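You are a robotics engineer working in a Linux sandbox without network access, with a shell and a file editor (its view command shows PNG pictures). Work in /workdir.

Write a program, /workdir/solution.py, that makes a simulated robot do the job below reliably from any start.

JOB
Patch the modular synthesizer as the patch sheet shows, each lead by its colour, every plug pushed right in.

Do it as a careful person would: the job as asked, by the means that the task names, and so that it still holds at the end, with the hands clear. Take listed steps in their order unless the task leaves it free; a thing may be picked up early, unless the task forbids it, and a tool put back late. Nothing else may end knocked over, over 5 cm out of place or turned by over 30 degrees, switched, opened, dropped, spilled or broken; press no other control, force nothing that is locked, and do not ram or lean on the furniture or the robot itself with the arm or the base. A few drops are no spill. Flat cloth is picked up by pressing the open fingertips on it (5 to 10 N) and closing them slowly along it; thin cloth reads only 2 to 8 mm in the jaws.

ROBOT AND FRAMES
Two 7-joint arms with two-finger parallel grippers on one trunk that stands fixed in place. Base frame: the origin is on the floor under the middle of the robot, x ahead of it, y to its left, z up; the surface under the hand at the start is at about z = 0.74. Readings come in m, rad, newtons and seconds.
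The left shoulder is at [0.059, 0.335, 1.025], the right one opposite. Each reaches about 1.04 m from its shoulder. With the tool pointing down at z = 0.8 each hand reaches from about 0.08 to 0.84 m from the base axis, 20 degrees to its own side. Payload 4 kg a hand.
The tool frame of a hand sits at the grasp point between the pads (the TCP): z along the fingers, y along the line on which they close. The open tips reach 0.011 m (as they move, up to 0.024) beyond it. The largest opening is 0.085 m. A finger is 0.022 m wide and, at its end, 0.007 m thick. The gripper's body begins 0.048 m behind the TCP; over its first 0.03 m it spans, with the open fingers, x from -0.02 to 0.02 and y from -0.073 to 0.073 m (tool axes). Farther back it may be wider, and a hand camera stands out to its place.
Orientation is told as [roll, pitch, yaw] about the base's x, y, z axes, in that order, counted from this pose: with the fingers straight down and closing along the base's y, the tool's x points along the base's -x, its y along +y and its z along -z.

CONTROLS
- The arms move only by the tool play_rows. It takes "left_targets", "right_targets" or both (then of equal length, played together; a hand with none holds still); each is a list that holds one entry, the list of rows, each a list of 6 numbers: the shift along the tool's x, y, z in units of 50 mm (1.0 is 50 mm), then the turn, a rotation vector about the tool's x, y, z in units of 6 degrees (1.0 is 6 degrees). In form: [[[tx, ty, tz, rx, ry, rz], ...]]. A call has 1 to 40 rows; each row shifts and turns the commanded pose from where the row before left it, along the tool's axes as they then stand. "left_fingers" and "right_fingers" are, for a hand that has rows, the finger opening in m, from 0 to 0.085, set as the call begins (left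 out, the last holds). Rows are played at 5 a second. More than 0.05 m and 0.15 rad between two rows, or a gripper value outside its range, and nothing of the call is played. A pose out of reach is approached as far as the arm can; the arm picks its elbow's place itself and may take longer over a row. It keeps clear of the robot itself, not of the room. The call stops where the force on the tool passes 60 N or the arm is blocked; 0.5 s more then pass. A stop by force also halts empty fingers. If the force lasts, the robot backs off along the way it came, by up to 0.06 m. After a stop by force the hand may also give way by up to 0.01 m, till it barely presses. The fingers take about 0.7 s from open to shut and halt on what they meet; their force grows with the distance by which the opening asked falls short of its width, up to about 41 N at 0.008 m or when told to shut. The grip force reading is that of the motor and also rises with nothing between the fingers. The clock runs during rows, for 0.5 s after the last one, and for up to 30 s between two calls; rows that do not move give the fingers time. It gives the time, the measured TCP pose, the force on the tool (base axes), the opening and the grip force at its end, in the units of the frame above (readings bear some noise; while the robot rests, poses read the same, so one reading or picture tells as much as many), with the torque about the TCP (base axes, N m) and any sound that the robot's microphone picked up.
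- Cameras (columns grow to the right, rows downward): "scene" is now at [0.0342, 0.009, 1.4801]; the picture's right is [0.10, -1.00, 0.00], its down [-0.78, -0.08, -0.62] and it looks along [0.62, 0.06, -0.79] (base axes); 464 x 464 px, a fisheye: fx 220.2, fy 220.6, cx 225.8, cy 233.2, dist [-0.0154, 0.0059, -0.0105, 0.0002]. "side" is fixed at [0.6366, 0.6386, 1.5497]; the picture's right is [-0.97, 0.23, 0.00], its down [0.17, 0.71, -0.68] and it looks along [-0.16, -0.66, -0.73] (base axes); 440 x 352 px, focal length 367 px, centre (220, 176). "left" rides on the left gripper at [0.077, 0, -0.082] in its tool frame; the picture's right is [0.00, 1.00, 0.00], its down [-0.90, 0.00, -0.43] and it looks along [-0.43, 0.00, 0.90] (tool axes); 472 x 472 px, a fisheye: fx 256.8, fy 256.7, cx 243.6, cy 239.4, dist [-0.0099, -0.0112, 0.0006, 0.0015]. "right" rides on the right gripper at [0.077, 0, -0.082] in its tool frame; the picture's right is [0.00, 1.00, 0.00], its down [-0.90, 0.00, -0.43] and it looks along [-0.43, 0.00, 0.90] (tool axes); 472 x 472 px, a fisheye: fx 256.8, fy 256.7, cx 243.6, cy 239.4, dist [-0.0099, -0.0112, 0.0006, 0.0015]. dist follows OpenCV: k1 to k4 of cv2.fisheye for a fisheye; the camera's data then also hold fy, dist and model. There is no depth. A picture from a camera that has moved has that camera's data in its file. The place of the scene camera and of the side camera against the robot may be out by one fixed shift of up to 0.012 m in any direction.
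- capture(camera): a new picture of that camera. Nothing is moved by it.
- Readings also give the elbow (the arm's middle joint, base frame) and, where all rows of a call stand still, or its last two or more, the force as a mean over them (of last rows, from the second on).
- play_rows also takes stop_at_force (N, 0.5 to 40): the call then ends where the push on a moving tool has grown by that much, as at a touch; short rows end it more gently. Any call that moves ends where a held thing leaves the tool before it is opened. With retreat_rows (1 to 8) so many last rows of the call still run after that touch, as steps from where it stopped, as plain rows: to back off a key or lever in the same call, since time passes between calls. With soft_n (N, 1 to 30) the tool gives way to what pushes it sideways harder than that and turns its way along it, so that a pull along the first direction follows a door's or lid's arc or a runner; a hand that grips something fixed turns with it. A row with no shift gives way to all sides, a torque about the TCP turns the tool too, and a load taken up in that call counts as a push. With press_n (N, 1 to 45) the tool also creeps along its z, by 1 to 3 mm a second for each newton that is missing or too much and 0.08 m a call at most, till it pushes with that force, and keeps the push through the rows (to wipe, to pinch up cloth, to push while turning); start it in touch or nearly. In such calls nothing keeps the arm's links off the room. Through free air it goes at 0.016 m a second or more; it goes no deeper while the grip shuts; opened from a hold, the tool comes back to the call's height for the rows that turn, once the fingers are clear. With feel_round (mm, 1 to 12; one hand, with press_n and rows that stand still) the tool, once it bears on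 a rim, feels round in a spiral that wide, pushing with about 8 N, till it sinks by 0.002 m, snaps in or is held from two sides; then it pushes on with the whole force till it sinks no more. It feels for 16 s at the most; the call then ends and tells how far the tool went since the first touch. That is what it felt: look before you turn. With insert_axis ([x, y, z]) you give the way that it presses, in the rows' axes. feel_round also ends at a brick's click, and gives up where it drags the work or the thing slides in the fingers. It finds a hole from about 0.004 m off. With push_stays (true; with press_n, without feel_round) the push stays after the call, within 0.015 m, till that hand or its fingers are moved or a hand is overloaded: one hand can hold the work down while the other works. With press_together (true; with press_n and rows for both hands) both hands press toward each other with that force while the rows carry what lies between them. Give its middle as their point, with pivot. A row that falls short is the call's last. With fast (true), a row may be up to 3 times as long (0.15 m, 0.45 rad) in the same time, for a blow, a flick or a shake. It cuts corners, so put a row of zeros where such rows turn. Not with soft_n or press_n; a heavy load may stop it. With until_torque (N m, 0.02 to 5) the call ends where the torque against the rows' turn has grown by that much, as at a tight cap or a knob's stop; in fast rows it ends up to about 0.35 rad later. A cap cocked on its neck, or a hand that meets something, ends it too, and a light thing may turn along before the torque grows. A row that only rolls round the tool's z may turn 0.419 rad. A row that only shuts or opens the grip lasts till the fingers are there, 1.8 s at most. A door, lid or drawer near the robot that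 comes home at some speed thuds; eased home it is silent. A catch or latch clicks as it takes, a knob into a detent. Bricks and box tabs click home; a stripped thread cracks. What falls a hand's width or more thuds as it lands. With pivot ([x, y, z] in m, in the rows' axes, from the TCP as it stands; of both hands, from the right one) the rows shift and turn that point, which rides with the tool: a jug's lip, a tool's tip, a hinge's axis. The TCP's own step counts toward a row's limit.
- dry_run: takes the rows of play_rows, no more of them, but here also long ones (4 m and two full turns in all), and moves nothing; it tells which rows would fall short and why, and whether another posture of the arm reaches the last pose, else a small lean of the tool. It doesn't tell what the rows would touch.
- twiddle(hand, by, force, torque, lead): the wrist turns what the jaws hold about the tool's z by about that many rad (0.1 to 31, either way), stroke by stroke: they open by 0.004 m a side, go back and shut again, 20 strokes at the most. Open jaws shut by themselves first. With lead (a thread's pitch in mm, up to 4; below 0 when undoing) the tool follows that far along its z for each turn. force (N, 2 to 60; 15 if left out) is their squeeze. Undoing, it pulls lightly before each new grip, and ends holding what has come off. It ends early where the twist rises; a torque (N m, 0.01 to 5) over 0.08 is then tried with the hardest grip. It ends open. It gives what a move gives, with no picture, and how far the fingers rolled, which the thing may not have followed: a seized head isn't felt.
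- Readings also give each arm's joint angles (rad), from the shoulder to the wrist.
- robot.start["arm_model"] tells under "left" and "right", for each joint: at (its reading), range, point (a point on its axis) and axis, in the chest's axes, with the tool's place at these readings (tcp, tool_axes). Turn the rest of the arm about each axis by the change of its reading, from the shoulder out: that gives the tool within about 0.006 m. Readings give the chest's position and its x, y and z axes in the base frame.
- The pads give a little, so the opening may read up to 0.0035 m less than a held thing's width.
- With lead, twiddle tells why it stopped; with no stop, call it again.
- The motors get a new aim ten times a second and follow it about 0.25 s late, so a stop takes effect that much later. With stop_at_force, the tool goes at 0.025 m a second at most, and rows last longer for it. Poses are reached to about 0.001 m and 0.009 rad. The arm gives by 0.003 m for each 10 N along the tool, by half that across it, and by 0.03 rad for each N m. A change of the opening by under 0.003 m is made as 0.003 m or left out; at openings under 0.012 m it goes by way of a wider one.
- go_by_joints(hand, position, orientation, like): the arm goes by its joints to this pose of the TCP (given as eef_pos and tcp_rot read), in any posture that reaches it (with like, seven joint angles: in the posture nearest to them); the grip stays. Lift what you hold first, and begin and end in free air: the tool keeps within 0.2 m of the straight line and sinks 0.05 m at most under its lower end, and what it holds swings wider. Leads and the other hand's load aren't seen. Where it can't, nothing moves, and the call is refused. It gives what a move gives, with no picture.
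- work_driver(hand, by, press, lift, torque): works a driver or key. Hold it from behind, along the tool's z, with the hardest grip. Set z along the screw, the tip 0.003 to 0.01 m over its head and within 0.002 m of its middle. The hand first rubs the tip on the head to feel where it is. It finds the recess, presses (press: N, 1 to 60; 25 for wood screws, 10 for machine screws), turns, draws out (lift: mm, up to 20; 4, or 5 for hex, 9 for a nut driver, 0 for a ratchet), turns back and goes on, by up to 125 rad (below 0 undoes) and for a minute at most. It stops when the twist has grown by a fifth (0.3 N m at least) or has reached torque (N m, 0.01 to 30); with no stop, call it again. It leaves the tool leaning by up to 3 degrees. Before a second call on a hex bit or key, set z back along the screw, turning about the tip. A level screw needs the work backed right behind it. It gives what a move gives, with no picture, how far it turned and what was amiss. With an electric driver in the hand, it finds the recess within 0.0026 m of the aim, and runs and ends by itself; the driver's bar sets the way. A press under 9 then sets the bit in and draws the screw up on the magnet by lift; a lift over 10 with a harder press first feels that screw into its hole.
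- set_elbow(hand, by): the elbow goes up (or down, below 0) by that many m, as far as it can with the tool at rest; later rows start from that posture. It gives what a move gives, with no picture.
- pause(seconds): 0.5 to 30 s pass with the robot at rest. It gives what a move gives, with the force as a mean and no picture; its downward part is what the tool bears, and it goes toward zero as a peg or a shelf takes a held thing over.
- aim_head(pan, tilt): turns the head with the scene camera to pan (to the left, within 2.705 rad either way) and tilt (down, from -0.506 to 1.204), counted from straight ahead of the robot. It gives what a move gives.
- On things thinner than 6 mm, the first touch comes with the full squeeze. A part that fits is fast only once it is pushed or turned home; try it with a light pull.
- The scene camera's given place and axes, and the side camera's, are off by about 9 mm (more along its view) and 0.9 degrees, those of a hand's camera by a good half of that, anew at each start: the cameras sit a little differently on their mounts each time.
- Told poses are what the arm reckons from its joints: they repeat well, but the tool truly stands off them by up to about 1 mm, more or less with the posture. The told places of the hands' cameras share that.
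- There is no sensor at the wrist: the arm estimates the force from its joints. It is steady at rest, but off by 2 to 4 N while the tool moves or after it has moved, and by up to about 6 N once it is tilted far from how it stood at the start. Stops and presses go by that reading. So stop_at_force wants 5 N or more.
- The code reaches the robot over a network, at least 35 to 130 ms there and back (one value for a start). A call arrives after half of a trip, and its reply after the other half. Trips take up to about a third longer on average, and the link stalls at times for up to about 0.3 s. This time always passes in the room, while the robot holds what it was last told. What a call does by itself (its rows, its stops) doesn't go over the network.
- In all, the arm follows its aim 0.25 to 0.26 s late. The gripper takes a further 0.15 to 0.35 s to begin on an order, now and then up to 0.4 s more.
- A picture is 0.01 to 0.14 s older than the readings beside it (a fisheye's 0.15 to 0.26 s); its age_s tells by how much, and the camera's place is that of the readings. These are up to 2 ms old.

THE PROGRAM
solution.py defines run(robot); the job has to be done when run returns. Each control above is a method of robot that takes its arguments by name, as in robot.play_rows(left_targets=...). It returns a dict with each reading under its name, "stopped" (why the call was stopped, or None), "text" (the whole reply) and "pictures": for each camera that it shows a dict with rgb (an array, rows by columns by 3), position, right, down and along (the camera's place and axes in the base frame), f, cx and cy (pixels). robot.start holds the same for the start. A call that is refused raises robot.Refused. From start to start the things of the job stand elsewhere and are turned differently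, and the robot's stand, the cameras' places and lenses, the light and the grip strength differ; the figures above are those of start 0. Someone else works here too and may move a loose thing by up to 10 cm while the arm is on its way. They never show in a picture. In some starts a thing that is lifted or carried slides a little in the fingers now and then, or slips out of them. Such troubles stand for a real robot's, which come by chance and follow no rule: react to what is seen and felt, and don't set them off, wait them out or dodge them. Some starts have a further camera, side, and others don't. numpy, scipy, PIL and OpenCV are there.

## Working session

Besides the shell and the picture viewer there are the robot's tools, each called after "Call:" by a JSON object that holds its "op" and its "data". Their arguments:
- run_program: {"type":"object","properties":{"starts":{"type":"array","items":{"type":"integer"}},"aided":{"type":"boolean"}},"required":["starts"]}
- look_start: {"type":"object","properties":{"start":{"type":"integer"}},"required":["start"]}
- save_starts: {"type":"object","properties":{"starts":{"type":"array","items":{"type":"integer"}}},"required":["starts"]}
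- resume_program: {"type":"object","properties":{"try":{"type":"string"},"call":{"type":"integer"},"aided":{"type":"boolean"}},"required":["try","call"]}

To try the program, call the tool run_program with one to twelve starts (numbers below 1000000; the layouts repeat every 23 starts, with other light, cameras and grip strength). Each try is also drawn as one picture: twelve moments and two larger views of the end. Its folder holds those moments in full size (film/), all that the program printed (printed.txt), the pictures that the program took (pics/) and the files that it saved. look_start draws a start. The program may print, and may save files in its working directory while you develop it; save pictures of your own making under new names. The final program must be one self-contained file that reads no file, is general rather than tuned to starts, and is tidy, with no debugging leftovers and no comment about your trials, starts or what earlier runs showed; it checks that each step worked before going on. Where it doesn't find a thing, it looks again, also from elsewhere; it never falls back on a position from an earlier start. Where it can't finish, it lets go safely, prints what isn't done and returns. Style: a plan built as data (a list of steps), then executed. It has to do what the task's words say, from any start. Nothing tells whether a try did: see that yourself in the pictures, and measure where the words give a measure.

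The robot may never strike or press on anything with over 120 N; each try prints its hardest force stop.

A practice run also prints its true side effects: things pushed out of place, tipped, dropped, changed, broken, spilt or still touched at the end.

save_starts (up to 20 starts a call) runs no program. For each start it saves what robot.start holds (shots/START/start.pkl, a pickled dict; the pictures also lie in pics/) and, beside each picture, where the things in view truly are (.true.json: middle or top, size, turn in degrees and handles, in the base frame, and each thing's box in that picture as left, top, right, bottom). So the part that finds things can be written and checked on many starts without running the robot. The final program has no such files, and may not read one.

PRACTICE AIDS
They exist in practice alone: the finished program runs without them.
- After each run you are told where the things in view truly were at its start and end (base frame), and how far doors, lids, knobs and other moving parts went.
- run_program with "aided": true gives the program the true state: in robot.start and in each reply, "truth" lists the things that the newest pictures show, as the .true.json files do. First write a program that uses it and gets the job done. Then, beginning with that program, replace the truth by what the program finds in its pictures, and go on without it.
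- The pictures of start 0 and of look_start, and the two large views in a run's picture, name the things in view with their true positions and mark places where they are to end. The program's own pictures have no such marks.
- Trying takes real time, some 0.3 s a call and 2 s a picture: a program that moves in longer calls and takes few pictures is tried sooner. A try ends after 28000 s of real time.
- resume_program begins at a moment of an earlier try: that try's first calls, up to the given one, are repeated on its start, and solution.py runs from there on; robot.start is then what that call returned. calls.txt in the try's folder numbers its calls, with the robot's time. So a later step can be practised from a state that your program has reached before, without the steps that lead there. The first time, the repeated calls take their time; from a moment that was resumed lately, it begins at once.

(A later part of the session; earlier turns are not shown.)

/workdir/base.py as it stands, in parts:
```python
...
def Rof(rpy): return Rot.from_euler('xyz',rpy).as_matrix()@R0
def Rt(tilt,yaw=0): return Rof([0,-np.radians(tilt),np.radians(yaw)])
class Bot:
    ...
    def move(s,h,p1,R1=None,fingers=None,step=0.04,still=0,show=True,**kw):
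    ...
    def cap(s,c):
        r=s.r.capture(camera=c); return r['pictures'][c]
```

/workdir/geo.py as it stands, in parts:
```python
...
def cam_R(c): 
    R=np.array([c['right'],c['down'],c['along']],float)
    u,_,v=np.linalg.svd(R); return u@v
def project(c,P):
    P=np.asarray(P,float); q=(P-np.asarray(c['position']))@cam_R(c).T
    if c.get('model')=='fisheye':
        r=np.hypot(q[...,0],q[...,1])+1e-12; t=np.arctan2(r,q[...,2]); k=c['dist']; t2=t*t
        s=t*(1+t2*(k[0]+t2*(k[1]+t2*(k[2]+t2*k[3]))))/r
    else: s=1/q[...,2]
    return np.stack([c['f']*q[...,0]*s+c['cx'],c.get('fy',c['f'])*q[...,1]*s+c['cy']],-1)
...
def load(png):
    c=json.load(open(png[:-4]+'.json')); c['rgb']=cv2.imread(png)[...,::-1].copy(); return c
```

```bash
cd /workdir; ls -R runs/003_start0; cat runs/003_start0/calls.txt | cut -c1-200; cat > mont.py <<'E'
import sys
from PIL import Image, ImageDraw
# mont.py out scale cols files...
out,s,cols=sys.argv[1],float(sys.argv[2]),int(sys.argv[3]); fs=sys.argv[4:]
ims=[Image.open(f).convert('RGB') for f in fs]
W=int(max(i.width for i in ims)*s);H=int(max(i.height for i in ims)*s)
M=Image.new('RGB',(W*cols,H*((len(ims)+cols-1)//cols)))
for k,(i,f) in enumerate(zip(ims,fs)):
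    i=i.resize((int(i.width*s),int(i.height*s)),Image.BICUBIC); ImageDraw.Draw(i).text((3,3),f.split('/')[-1],fill=(255,255,0)); M.paste(i,(k%cols*W,k//cols*H))
M.save(out)
E
python3 mont.py v/a.png 1.4 3 runs/003_start0/pics/*_left.png;  python3 mont.py v/b.png 1.8 2 runs/003_start0/pics/*_side.png
```

```text
runs/003_start0:
calls.txt
film
film.png
pics
printed.txt
solution.py

runs/003_start0/film:
00_0s.png
01_0s.png
02_5s.png
03_5s.png
04_5s.png
05_7s.png
06_7s.png
07_12s.png
08_12s.png
09_12s.png
10_14s.png
11_14s.png

runs/003_start0/pics:
000_left.json
000_left.png
000_right.json
000_right.png
000_scene.json
000_scene.png
000_side.json
000_side.png
004_left.json
004_left.png
006_left.json
006_left.png
007_side.json
007_side.png
008_scene.json
008_scene.png
010_left.json
010_left.png
011_side.json
011_side.png
013_left.json
013_left.png
016_left.json
016_left.png
017_side.json
017_side.png
019_left.json
019_left.png
020_side.json
020_side.png
1 3.4 s play_rows
2 5.4 s play_rows
3 5.4 s capture
4 6.6 s play_rows
5 6.6 s capture
6 6.7 s capture
7 6.7 s capture
8 8.0 s play_rows
9 8.0 s capture
10 8.1 s capture
11 9.8 s play_rows
12 9.9 s capture
13 11.8 s play_rows
14 11.9 s capture
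15 12.0 s capture
16 13.7 s play_rows
17 13.7 s capture
18 13.8 s capture
```

View /workdir/v/a.png

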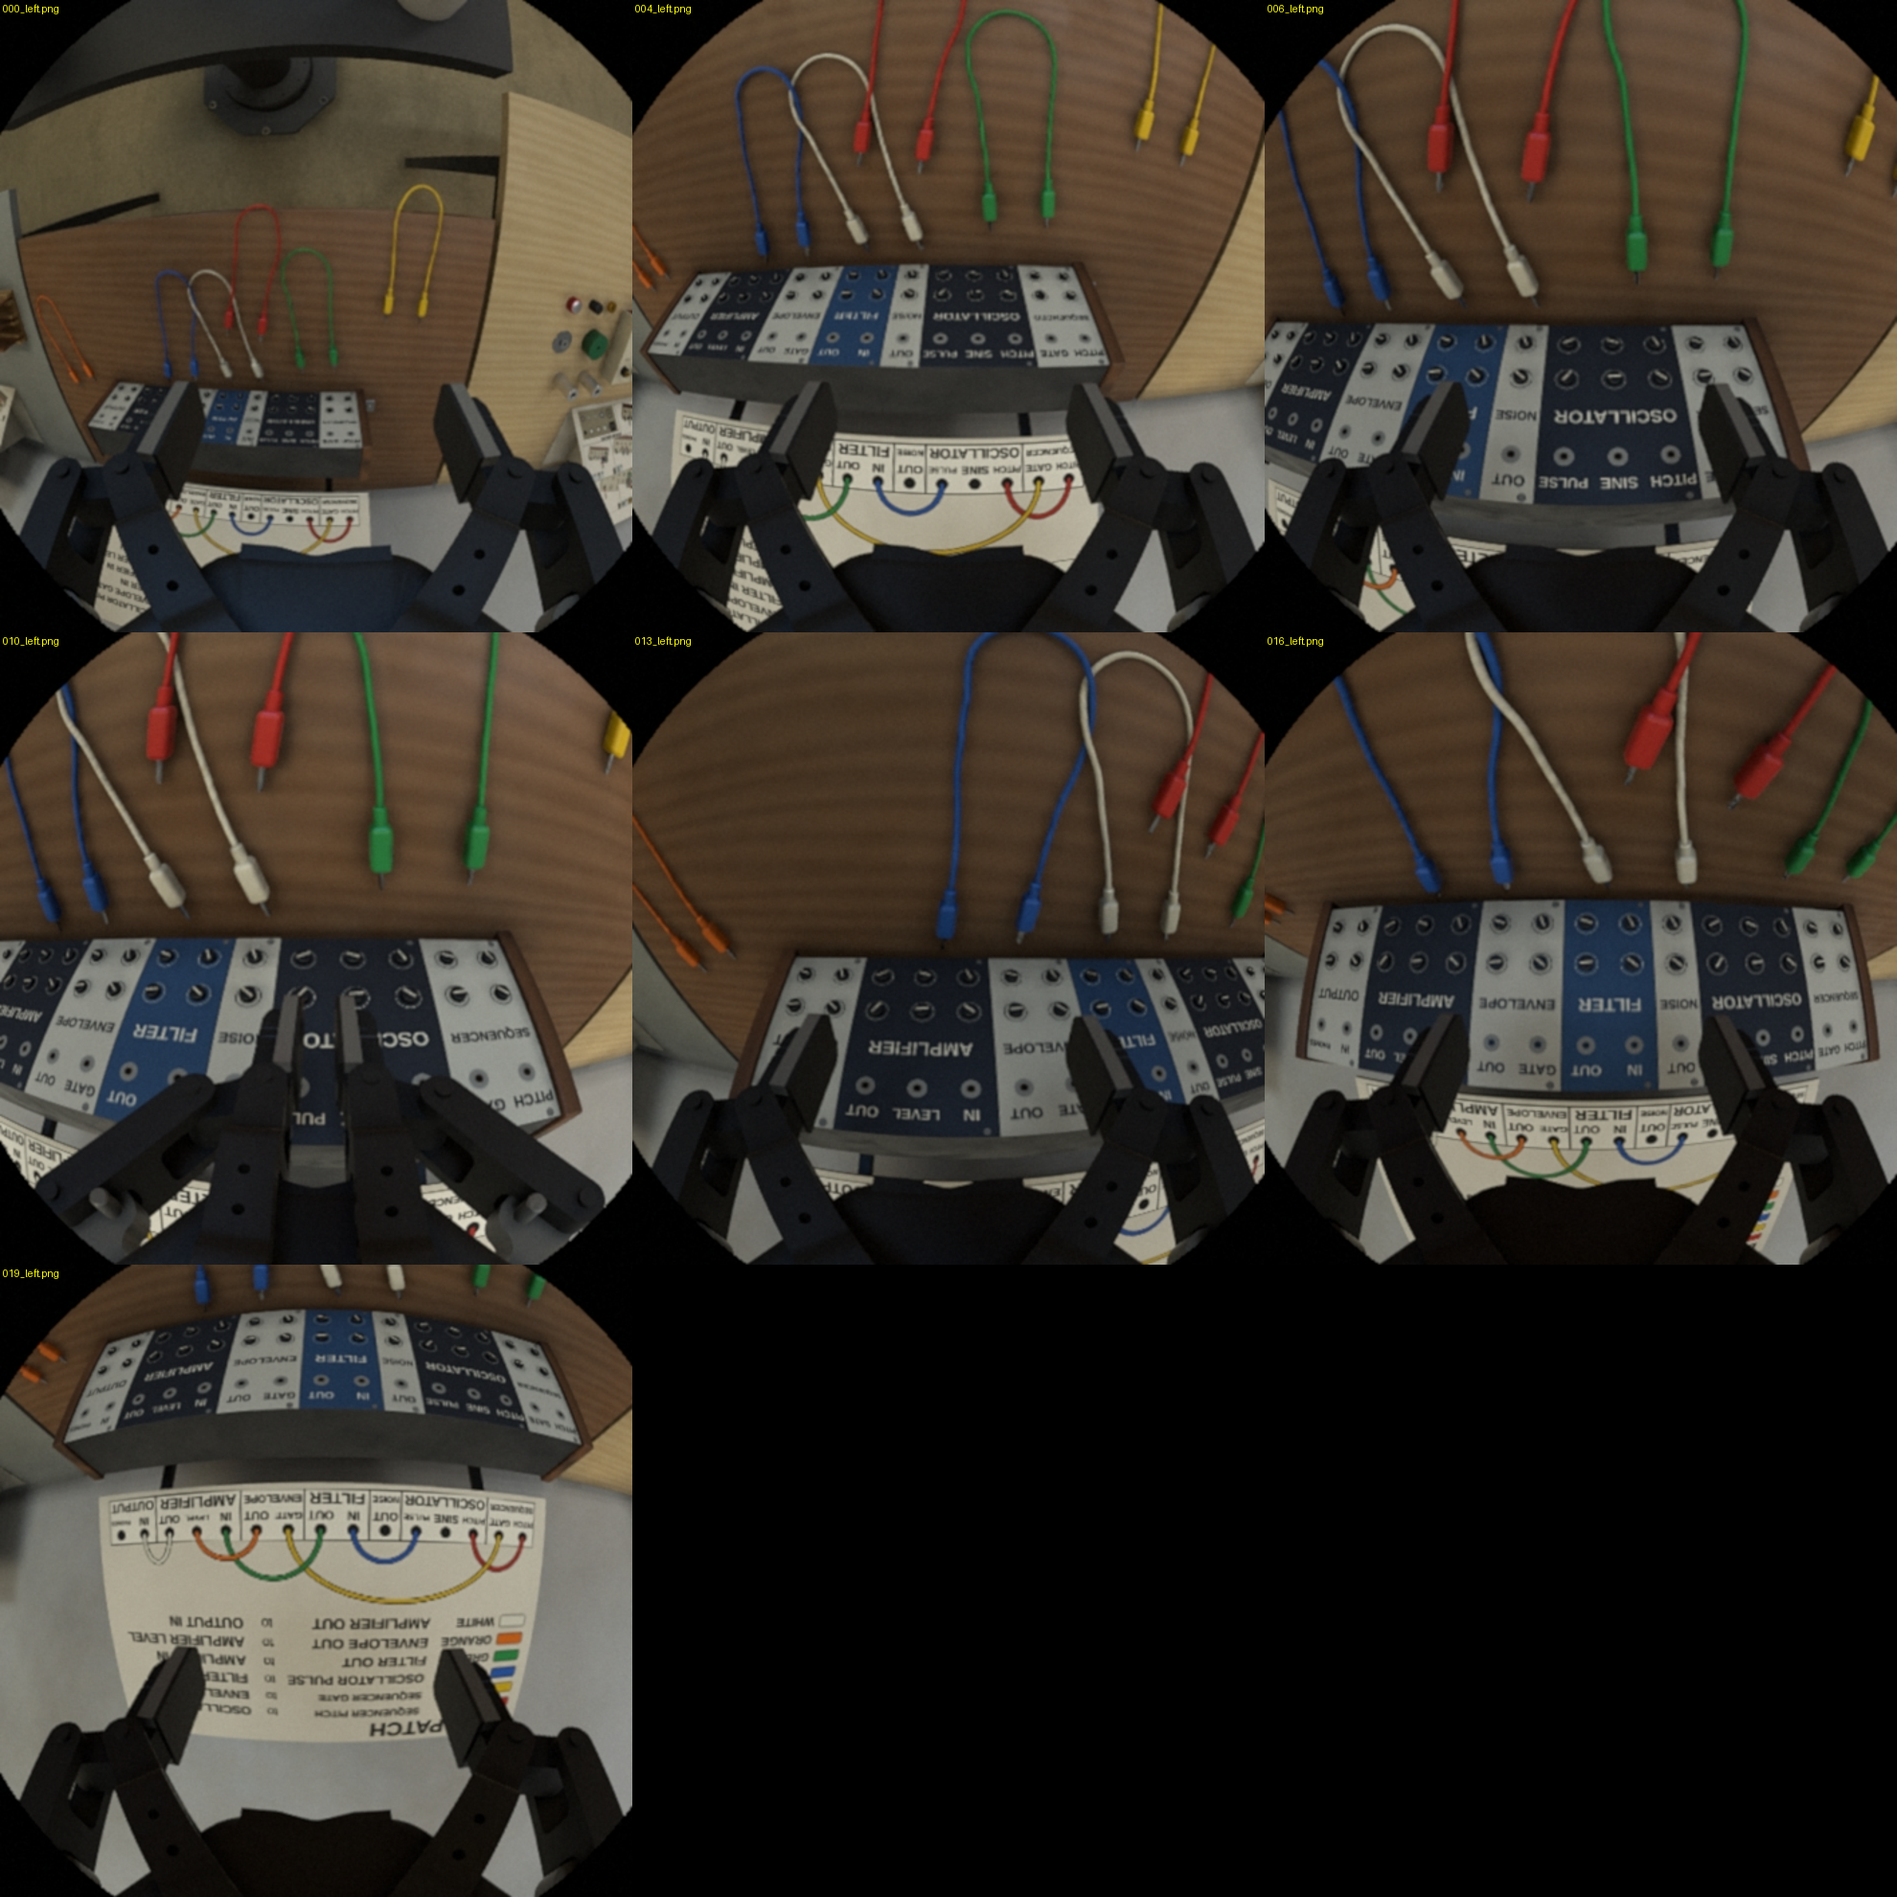

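View /workdir/v/b.png

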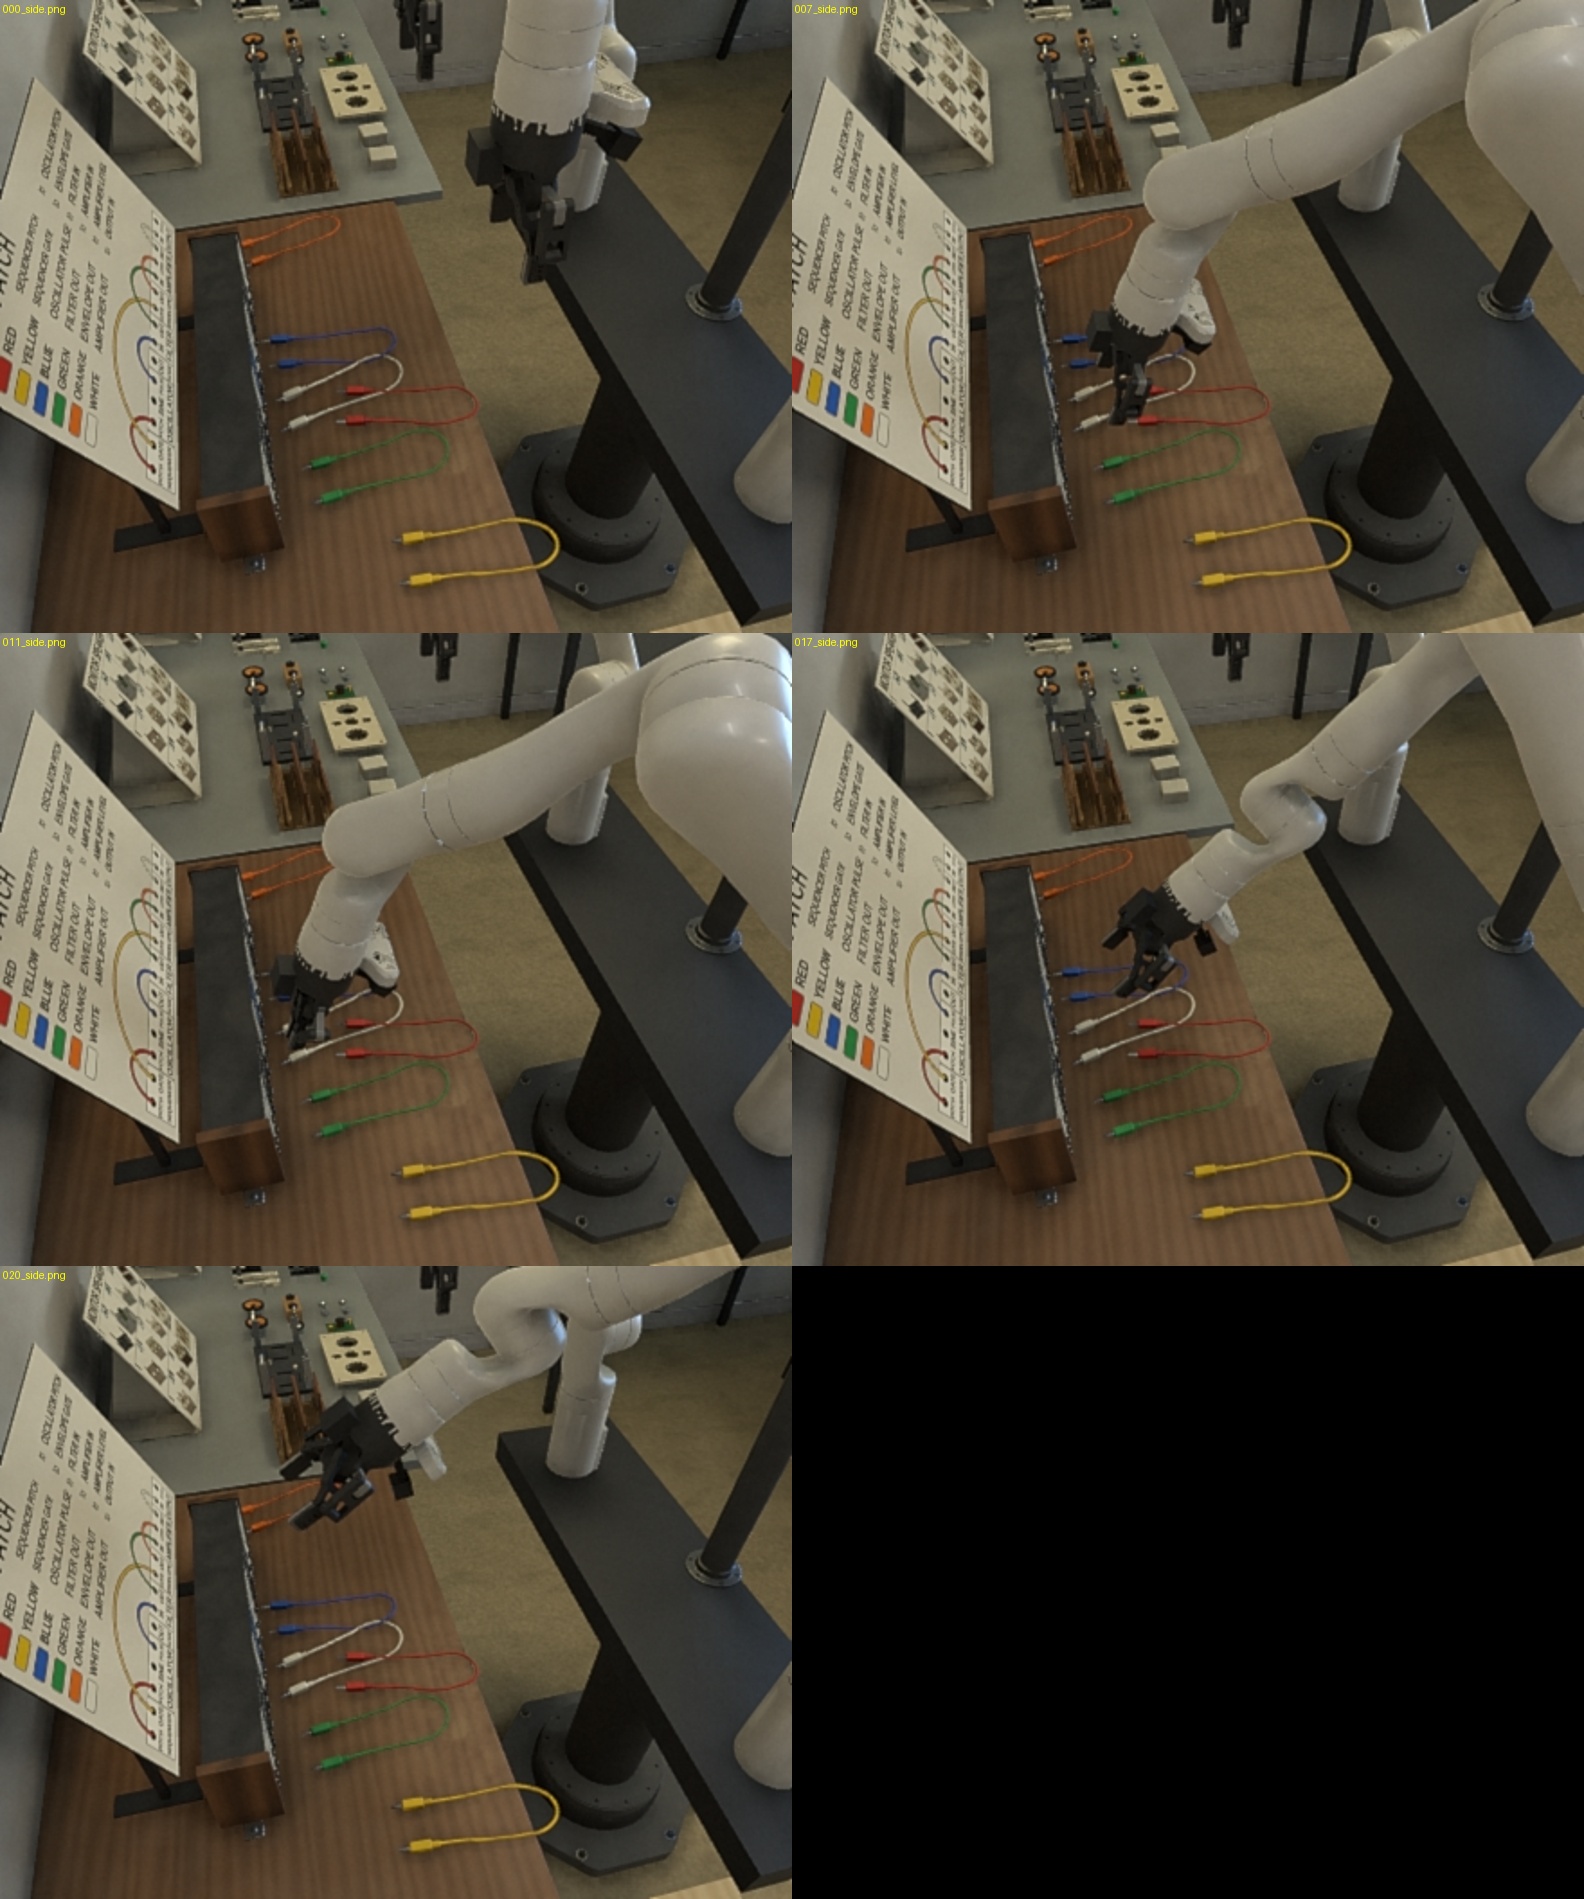

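```bash
cd /workdir; cat > t1.py <<'E'
from geo import *
import glob
ims=[]
for n in ['004','006','013','016','019']:
    c=load(f'runs/003_start0/pics/{n}_left.png')
    y=np.arange(0.26,-0.23,-0.0004); z=np.arange(0.90,0.73,-0.0004)
    Y,Z=np.meshgrid(y,z); P=np.stack([np.full_like(Y,0.712),Y,Z],-1)
    uv=project(c,P).astype(np.float32)
    ims.append(cv2.remap(c['rgb'],uv[...,0],uv[...,1],cv2.INTER_CUBIC))
cv2.imwrite('v/a.png',np.clip(np.vstack(ims[:4])[...,::-1]*1.5,0,255))
E
python3 t1.py
```

```text
[ WARN:0@0.351] global loadsave.cpp:1063 imwrite_ Unsupported depth image for selected encoder is fallbacked to CV_8U.
```

View /workdir/v/a.png

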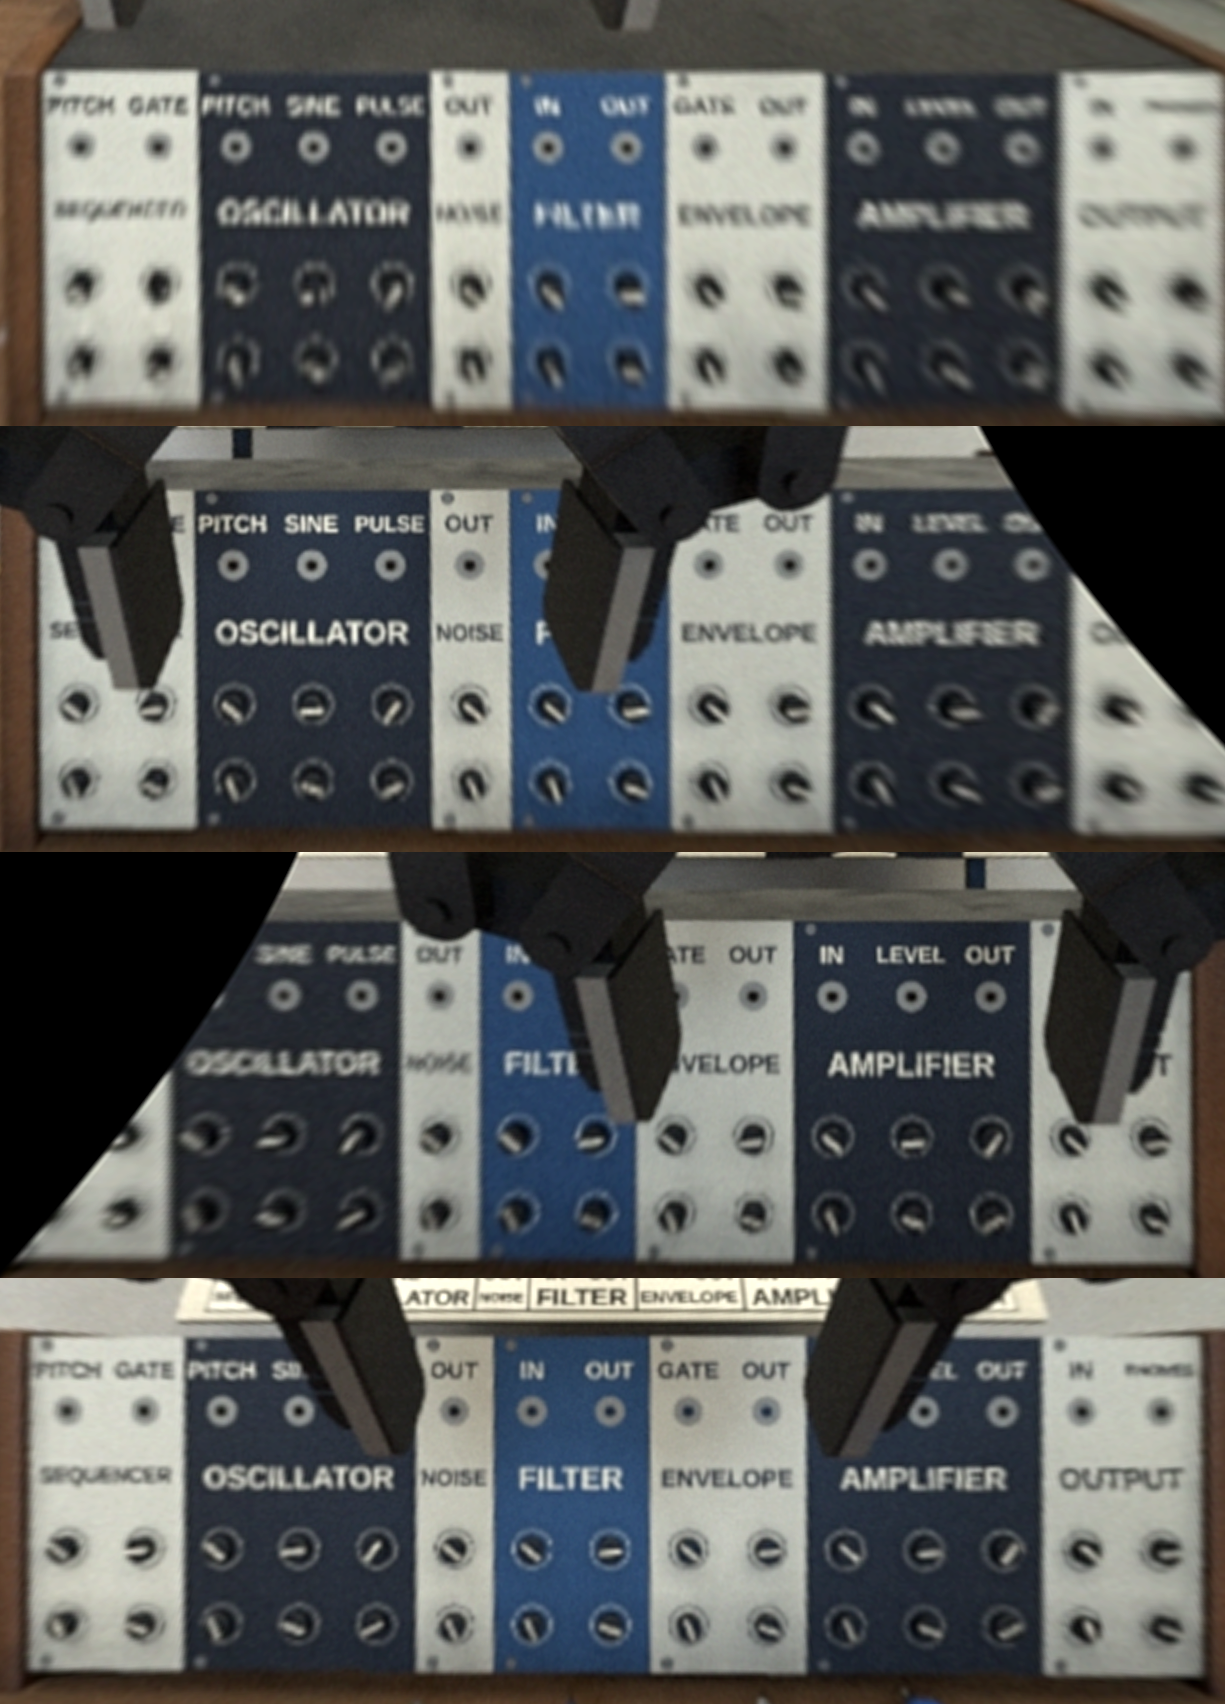

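```bash
cd /workdir; cat > t2.py <<'E'
from geo import *
from scipy.optimize import least_squares
from scipy.spatial.transform import Rotation as Rot
LIGHT=[1,1,0,0,0,1,0,0,1,1,0,0,0,1,1]
S=0.0004
def templ(light):
    g=np.arange(-20,21)*S; r=np.hypot(*np.meshgrid(g,g))
    t=np.where(r<0.002,0.1,np.where(r<0.0055,0.6,1.0 if light else 0.2)).astype(np.float32)
    return cv2.GaussianBlur(t,(0,0),2)
def adj(c,m):
    R=cam_R(c); d=dict(c); d['position']=np.array(c['position'])+R.T@m[:3]
    R2=Rot.from_rotvec(m[3:]).as_matrix()@R; d['right'],d['down'],d['along']=R2; return d
def jacks(p): return np.array([[p[0]-np.sin(p[3])*(7-i)*p[4],p[1]+np.cos(p[3])*(7-i)*p[4],p[2]] for i in range(15)])
cams=[load(f'runs/003_start0/pics/{n}_left.png') for n in ['000','004','006','010','013','016','019']]
p=np.array([0.704,0.016,0.845,0,0.03]); m=np.zeros(6)
for it in range(3):
    obs=[]
    for ci,c in enumerate(cams):
        ca=adj(c,m)
        for i,J in enumerate(jacks(p)):
            w=40 if it==0 else 28
            g=np.arange(-w,w+1)*S; Y,Z=np.meshgrid(-g,-g); P=J+np.stack([0*Y,Y,Z],-1)
            uv=project(ca,P).astype(np.float32); im=cv2.remap(c['rgb'][...,0].astype(np.float32),uv[...,0],uv[...,1],cv2.INTER_CUBIC)
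            s=cv2.matchTemplate(im,templ(LIGHT[i]),cv2.TM_CCOEFF_NORMED); a,b=np.unravel_index(s.argmax(),s.shape)
            if s.max()<0.8 or min(a,b)==0 or max(a,b)==s.shape[0]-1: continue
            da=(s[a-1,b]-s[a+1,b])/2/(s[a-1,b]-2*s[a,b]+s[a+1,b]); db=(s[a,b-1]-s[a,b+1])/2/(s[a,b-1]-2*s[a,b]+s[a,b+1])
            Q=J+np.array([0,-(b+db+20-w)*S,-(a+da+20-w)*S]); obs.append((ci,i,project(ca,Q),s.max()))
    def res(x):
        Js=jacks(x[:5]); cs=[adj(c,x[5:]) for c in cams]
        return np.concatenate([project(cs[ci],Js[i])-uv for ci,i,uv,_ in obs]+[x[5:8]/0.004*0.2,x[8:]/0.008*0.2])
    r=least_squares(res,np.r_[p,m],loss='soft_l1',f_scale=0.3,x_scale=0.001); p,m=r.x[:5],r.x[5:]
    print(len(obs),p.round(5),m[:3].round(4),np.degrees(m[3:]).round(2),np.sqrt(np.mean(r.fun**2)))
print(np.sqrt(np.diag(np.linalg.inv(r.jac.T@r.jac)))*0.25*1000)
R=r.fun[:-6].reshape(-1,2)
for ci in range(len(cams)): print(ci,' '.join(f'{o[1]}:{e[0]:.1f},{e[1]:.1f}({o[3]:.2f})' for o,e in zip(obs,R) if o[0]==ci))
E
python3 t2.py
```

```text
74 [0.70135 0.02052 0.84955 0.00109 0.02978] [ 0.0022  0.0006 -0.0004] [ 0.26 -0.65  0.07] 0.9246076642315308
59 [ 7.0070e-01  1.9780e-02  8.5048e-01 -4.5000e-04  2.9770e-02] [ 0.0017  0.0012 -0.0013] [ 0.31 -0.58  0.1 ] 0.49916050989898975
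62 [ 7.0087e-01  1.9780e-02  8.5085e-01 -8.5000e-04  2.9790e-02] [ 0.0016  0.0015 -0.0014] [ 0.35 -0.6   0.11] 0.4947175519106938
[0.33265642 5.25081334 0.36074241 0.84762714 0.01914873 5.25058992
 0.36869318 0.18381142 0.707534   0.5822621  0.3378461 ]
0 0:-0.1,-0.2(0.98) 1:-0.0,-0.2(0.98) 2:-0.0,-0.2(0.87) 3:0.1,-0.1(0.87) 4:0.0,-0.1(0.87) 5:0.1,0.1(0.98) 6:0.2,0.0(0.85) 7:0.3,0.0(0.86) 12:0.1,0.2(0.83) 13:0.3,0.3(0.97) 14:0.3,0.4(0.96)
1 
2 2:1.1,-1.6(0.98) 3:1.0,-1.6(0.98) 4:0.8,-1.5(0.98) 5:0.8,-1.5(0.98) 8:0.5,-1.1(0.99) 9:0.4,-1.0(0.99) 10:0.4,-0.9(0.97) 11:0.3,-0.9(0.96) 12:0.3,-0.7(0.94)
3 0:-0.1,-0.2(0.98) 1:-0.8,0.8(0.86) 7:-0.4,0.5(0.98) 8:-0.4,0.6(0.99) 9:-0.4,0.7(0.99) 10:-0.4,0.6(0.97)
4 3:0.1,-0.2(0.97) 4:0.2,-0.2(0.97) 5:0.3,0.1(0.98) 6:0.3,0.1(0.98) 9:-0.1,0.5(0.98) 10:-0.0,0.8(0.98) 11:-0.3,0.9(0.98) 12:-0.5,1.0(0.98)
5 0:-0.6,-0.2(0.98) 1:-0.6,-0.2(0.99) 2:-0.5,-0.2(0.98) 3:-0.5,-0.1(0.98) 5:-0.3,-0.1(0.98) 6:-0.4,0.0(0.99) 7:-0.5,0.1(0.99) 8:-0.5,0.1(0.99) 9:-0.6,0.2(0.99) 11:-0.4,0.4(0.96) 12:-0.7,0.3(0.98) 13:-0.7,0.3(0.99) 14:-0.7,0.4(0.98)
6 0:-0.2,0.0(0.98) 1:-0.2,-0.0(0.98) 2:-0.1,-0.1(0.95) 3:0.1,0.0(0.97) 4:0.2,0.0(0.97) 5:0.3,0.0(0.98) 6:0.4,-0.0(0.97) 7:0.4,-0.0(0.96) 8:0.5,0.0(0.98) 9:0.3,-0.0(0.99) 10:0.3,-0.1(0.97) 11:0.3,-0.1(0.97) 12:0.2,-0.1(0.96) 13:0.1,-0.1(0.98) 14:0.1,-0.0(0.98)
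```

```bash
cd /workdir; cat > body.py <<'E'
def run(robot):
    b=Bot(robot)
    b.move('left',[0.5,0.14,1.0],Rt(0),fingers=0.012)
    b.move('right',[0.527,-0.06,1.04],Rof([np.radians(88),0,0]),still=3); b.cap('right')
    b.move('left',[0.5,0.14,1.0],Rt(0,90),fingers=0.022,still=3); b.cap('right')
    b.move('left',[0.5,0.14,1.0],Rt(0,0))
    b.move('right',[0.35,-0.35,1.1],Rt(0))
    for p,R in [([0.60,0.12,0.98],Rt(20)),([0.62,0.12,0.87],Rt(30)),([0.62,0.10,0.87],Rt(30))]:
        r=b.move('left',p,R,fingers=0.085)
        for k in range(3):
            c=b.cap('left'); print(c['position'],c['along'],c['age_s'])
            r=robot.pause(seconds=0.5); print(r['time_s'],r['left_eef_pos'],r['left_tcp_rot'],r['left_wrist_force'])
    for k in range(3):
        r=robot.play_rows(left_targets=[[[0]*6]]); print(r['time_s'],r['left_eef_pos'],r['left_tcp_rot'],r['left_wrist_force'])
    for k in range(6):
        r=robot.play_rows(left_targets=[[[0,0.01,0,0,0,0]]]); print(r['time_s'],r['left_eef_pos'],r['left_tcp_rot'],r['left_wrist_force'])
    print(robot.dry_run(left_targets=[[[0,0,10,0,0,0]]]))
    print(robot.dry_run(left_targets=[[[0,0,1,0,0,0]]]))
E
cat base.py body.py > solution.py
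```

```text
(no output)
```

Call:
{"op": "run_program", "data": {"starts": [0]}}

```text
start 0: the program ran to its end; ended at 36 s after 39 calls; force stops 0; side effects: none; picture: runs/004_start0/film.png
truly, at the start (base frame, m): yellow patch lead middle [0.436, 0.32, 0.742]; yellow patch plug middle [0.546, 0.339, 0.746], turned -94.0 degrees; yellow patch plug middle [0.541, 0.285, 0.746], turned -94.0 degrees; green patch lead middle [0.528, 0.168, 0.743]; green patch plug middle [0.632, 0.206, 0.746], turned -84.0 degrees; green patch plug middle [0.638, 0.153, 0.746], turned -84.0 degrees; red patch lead middle [0.468, 0.091, 0.743]; red patch plug middle [0.579, 0.095, 0.746], turned -101.0 degrees; red patch plug middle [0.568, 0.043, 0.746], turned -103.0 degrees; white patch lead middle [0.557, 0.026, 0.744]; white patch plug middle [0.659, 0.082, 0.746], turned -74.0 degrees; white patch plug middle [0.661, 0.028, 0.746], turned -73.0 degrees; blue patch lead middle [0.558, -0.048, 0.744]; blue patch plug middle [0.661, -0.032, 0.746], turned -96.0 degrees; blue patch plug middle [0.668, -0.085, 0.746], turned -97.0 degrees; orange patch lead middle [0.591, -0.342, 0.743]
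truly, at the end (base frame, m): yellow patch lead middle [0.436, 0.32, 0.742]; yellow patch plug middle [0.546, 0.339, 0.746], turned -94.0 degrees; yellow patch plug middle [0.541, 0.285, 0.746], turned -94.0 degrees; green patch lead middle [0.528, 0.168, 0.743]; green patch plug middle [0.632, 0.206, 0.746], turned -84.0 degrees; green patch plug middle [0.638, 0.153, 0.746], turned -84.0 degrees; red patch lead middle [0.468, 0.091, 0.743]; red patch plug middle [0.579, 0.095, 0.746], turned -101.0 degrees; red patch plug middle [0.568, 0.043, 0.746], turned -103.0 degrees; white patch lead middle [0.557, 0.026, 0.744]; white patch plug middle [0.659, 0.082, 0.746], turned -74.0 degrees; white patch plug middle [0.661, 0.028, 0.746], turned -73.0 degrees; blue patch lead middle [0.558, -0.048, 0.744]; blue patch plug middle [0.661, -0.032, 0.746], turned -96.0 degrees; blue patch plug middle [0.668, -0.085, 0.746], turned -97.0 degrees; orange patch lead middle [0.591, -0.342, 0.743]
.0 None t 17.6 []
[0.5002 0.1196 1.0312] [ 0.7097 -0.0057 -0.7045] 0.236
18.7 [0.5991, 0.1191, 0.9807] [-0.004, -0.346, -0.002] [-2.9, 1.3, -1.2]
[0.5001 0.1195 1.0312] [ 0.7096 -0.0057 -0.7045] 0.226
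19.8 [0.5991, 0.1191, 0.9807] [-0.003, -0.343, -0.002] [-2.9, 1.2, -1.0]
[0.5001 0.1196 1.0312] [ 0.7096 -0.0057 -0.7046] 0.226
20.9 [0.5991, 0.1191, 0.9807] [-0.003, -0.343, -0.002] [-2.9, 1.3, -1.2]
move left [0.62 0.12 0.87] err mm [1.3 0.6 0.2] deg [-0.23 -0.19 -0.2 ] F [-2.1, -0.4, -1.3] w 0.0851 0.0 None t 22.1 []
[0.5142 0.1202 0.9018] [ 0.8253  0.0044 -0.5647] 0.226
23.2 [0.6209, 0.1209, 0.8698] [0.002, -0.529, 0.003] [-0.8, -0.1, -0.1]
[0.5141 0.1204 0.9016] [ 0.8261  0.0044 -0.5636] 0.225
24.3 [0.6209, 0.121, 0.8697] [0.002, -0.527, 0.003] [-0.7, -0.2, -0.1]
[0.5141 0.1204 0.9015] [ 0.826   0.0045 -0.5637] 0.249
25.4 [0.6209, 0.121, 0.8697] [0.002, -0.527, 0.003] [-0.8, -0.2, 0.0]
move left [0.62 0.1  0.87] err mm [-0.4  0.6 -0.7] deg [-0.06  0.21  0.1 ] F [-1.9, 1.1, -0.3] w 0.0851 0.2 None t 26.1 []
[0.5126 0.1003 0.9015] [ 0.8212 -0.0019 -0.5707] 0.232
27.2 [0.6195, 0.1006, 0.8696] [0.0, -0.52, -0.003] [-1.2, 1.4, -0.9]
[0.5126 0.1007 0.9018] [ 0.8214 -0.0028 -0.5703] 0.241
28.4 [0.6194, 0.1006, 0.8695] [0.0, -0.52, -0.003] [-1.2, 1.4, -1.0]
[0.5126 0.1007 0.9017] [ 0.8213 -0.0027 -0.5704] 0.241
29.5 [0.6195, 0.1007, 0.8695] [0.0, -0.52, -0.003] [-1.2, 1.3, -0.9]
30.2 [0.6194, 0.1006, 0.8695] [0.0, -0.52, -0.003] [-1.2, 1.5, -1.0]
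30.9 [0.6194, 0.1007, 0.8695] [0.0, -0.52, -0.003] [-1.2, 1.5, -1.0]
31.7 [0.6195, 0.1007, 0.8695] [0.0, -0.52, -0.003] [-1.2, 1.4, -0.9]
32.5 [0.6195, 0.1006, 0.8695] [0.0, -0.52, -0.003] [-1.1, 1.3, -0.9]
33.2 [0.6191, 0.1018, 0.8693] [0.002, -0.52, -0.003] [-1.0, -0.8, -0.2]
34.0 [0.6191, 0.1016, 0.8694] [0.0, -0.52, -0.003] [-1.1, -0.8, -0.3]
34.7 [0.619, 0.1027, 0.8695] [0.002, -0.52, -0.003] [-1.3, -1.1, -0.4]
35.4 [0.619, 0.1025, 0.8697] [0.0, -0.52, -0.003] [-1.2, -1.2, -0.4]
36.2 [0.6202, 0.1037, 0.8694] [0.0, -0.52, -0.003] [-2.4, -1.3, -1.2]
{'stopped': None, 'text': 'left hand would fall short: row 1 (row 1: joint 4 at its end (1 is at the shoulder); short by 0.035 m and 0.0 rad; no clear posture reaches the last pose from here)', 'left hand would fall short': 'row 1 (row 1: joint 4 at its end (1 is at the shoulder); short by 0.035 m and 0.0 rad; no clear posture reaches the last pose from here)', 'pictures': {}}
{'stopped': None, 'text': 'every row is in reach', 'every row is in reach': '', 'pictures': {}}
```

```bash
cd /workdir; head -8 runs/004_start0/printed.txt; ls runs/004_start0/pics/*.png | tr '\n' ' '; cat > t3.py <<'E'
from geo import *
import glob
fs=sorted(glob.glob('runs/004_start0/pics/*_right.png'))[1:3]
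ims=[]
for f in fs:
    c=load(f); print(c['position'],c['along'])
    S=0.0004
    x=np.arange(-0.13,0.13,S); z=np.arange(0.22,-0.05,-S)
    X,Z=np.meshgrid(x,z); P=np.stack([0.5+X,np.full_like(X,0.14),1.0+Z],-1)
    uv=project(c,P).astype(np.float32)
    im=cv2.remap(c['rgb'],uv[...,0],uv[...,1],cv2.INTER_CUBIC); im=(255*(im/255.)**0.6).astype(np.uint8)
    for a in np.arange(-0.12,0.121,0.02):
        u=int((a+0.13)/S); cv2.line(im,(u,0),(u,im.shape[0]),(255,255,0) if abs(a)<1e-6 else (0,120,0),1); cv2.putText(im,f'{a*1000:.0f}',(u,12),0,0.4,(255,255,0))
    for a in np.arange(-0.04,0.21,0.02):
        v=int((0.22-a)/S); cv2.line(im,(0,v),(im.shape[1],v),(255,255,0) if abs(a)<1e-6 else (0,120,0),1); cv2.putText(im,f'{a*1000:.0f}',(0,v),0,0.4,(255,255,0))
    ims.append(im)
cv2.imwrite('v/a.png',np.hstack(ims)[...,::-1])
E
python3 t3.py
```

```text
move left [0.5  0.14 1.  ] err mm [-0.1 -0.4 -0.7] deg [-0.11 -0.11 -0.11] F [-2.1, -0.1, -0.6] w 0.0123 0.0 None t 1.6 []
move right [ 0.527 -0.06   1.04 ] err mm [-0.5 -0.2 -0.1] deg [ 0.11 -0.12 -0.11] F [-0.9, -0.4, -3.0] w 0.0851 0.0 None t 5.4 []
move left [0.5  0.14 1.  ] err mm [-0.3 -0.7 -0.4] deg [-0.4  -0.    0.39] F [-0.1, 1.6, -0.1] w 0.0224 0.1 None t 9.4 []
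move left [0.5  0.14 1.  ] err mm [ 0.1  0.6 -0.2] deg [ 0.11 -0.17 -0.17] F [-0.2, 0.4, -1.0] w 0.0224 0.0 None t 12.8 []
move right [ 0.35 -0.35  1.1 ] err mm [ 0.1 -0.1  0.1] deg [-0.06 -0.17 -0.  ] F [0.1, 1.8, -1.6] w 0.0851 0.1 None t 16.0 []
move left [0.6  0.12 0.98] err mm [-0.8 -0.9  0.7] deg [0.27 0.18 0.11] F [-2.9, 1.2, -1.2] w 0.0851 0.0 None t 17.6 []
[0.5002 0.1196 1.0312] [ 0.7097 -0.0057 -0.7045] 0.236
18.7 [0.5991, 0.1191, 0.9807] [-0.004, -0.346, -0.002] [-2.9, 1.3, -1.2]
runs/004_start0/pics/000_left.png runs/004_start0/pics/000_right.png runs/004_start0/pics/000_scene.png runs/004_start0/pics/000_side.png runs/004_start0/pics/004_right.png runs/004_start0/pics/006_right.png runs/004_start0/pics/011_left.png runs/004_start0/pics/014_left.png runs/004_start0/pics/016_left.png runs/004_start0/pics/019_left.png runs/004_start0/pics/021_left.png runs/004_start0/pics/024_left.png runs/004_start0/pics/027_left.png runs/004_start0/pics/029_left.png runs/004_start0/pics/031_left.png [0.4497, -0.1423, 1.0432] [0.4319, 0.9013, -0.0336]
[0.4498, -0.1422, 1.0432] [0.4318, 0.9014, -0.0339]
```

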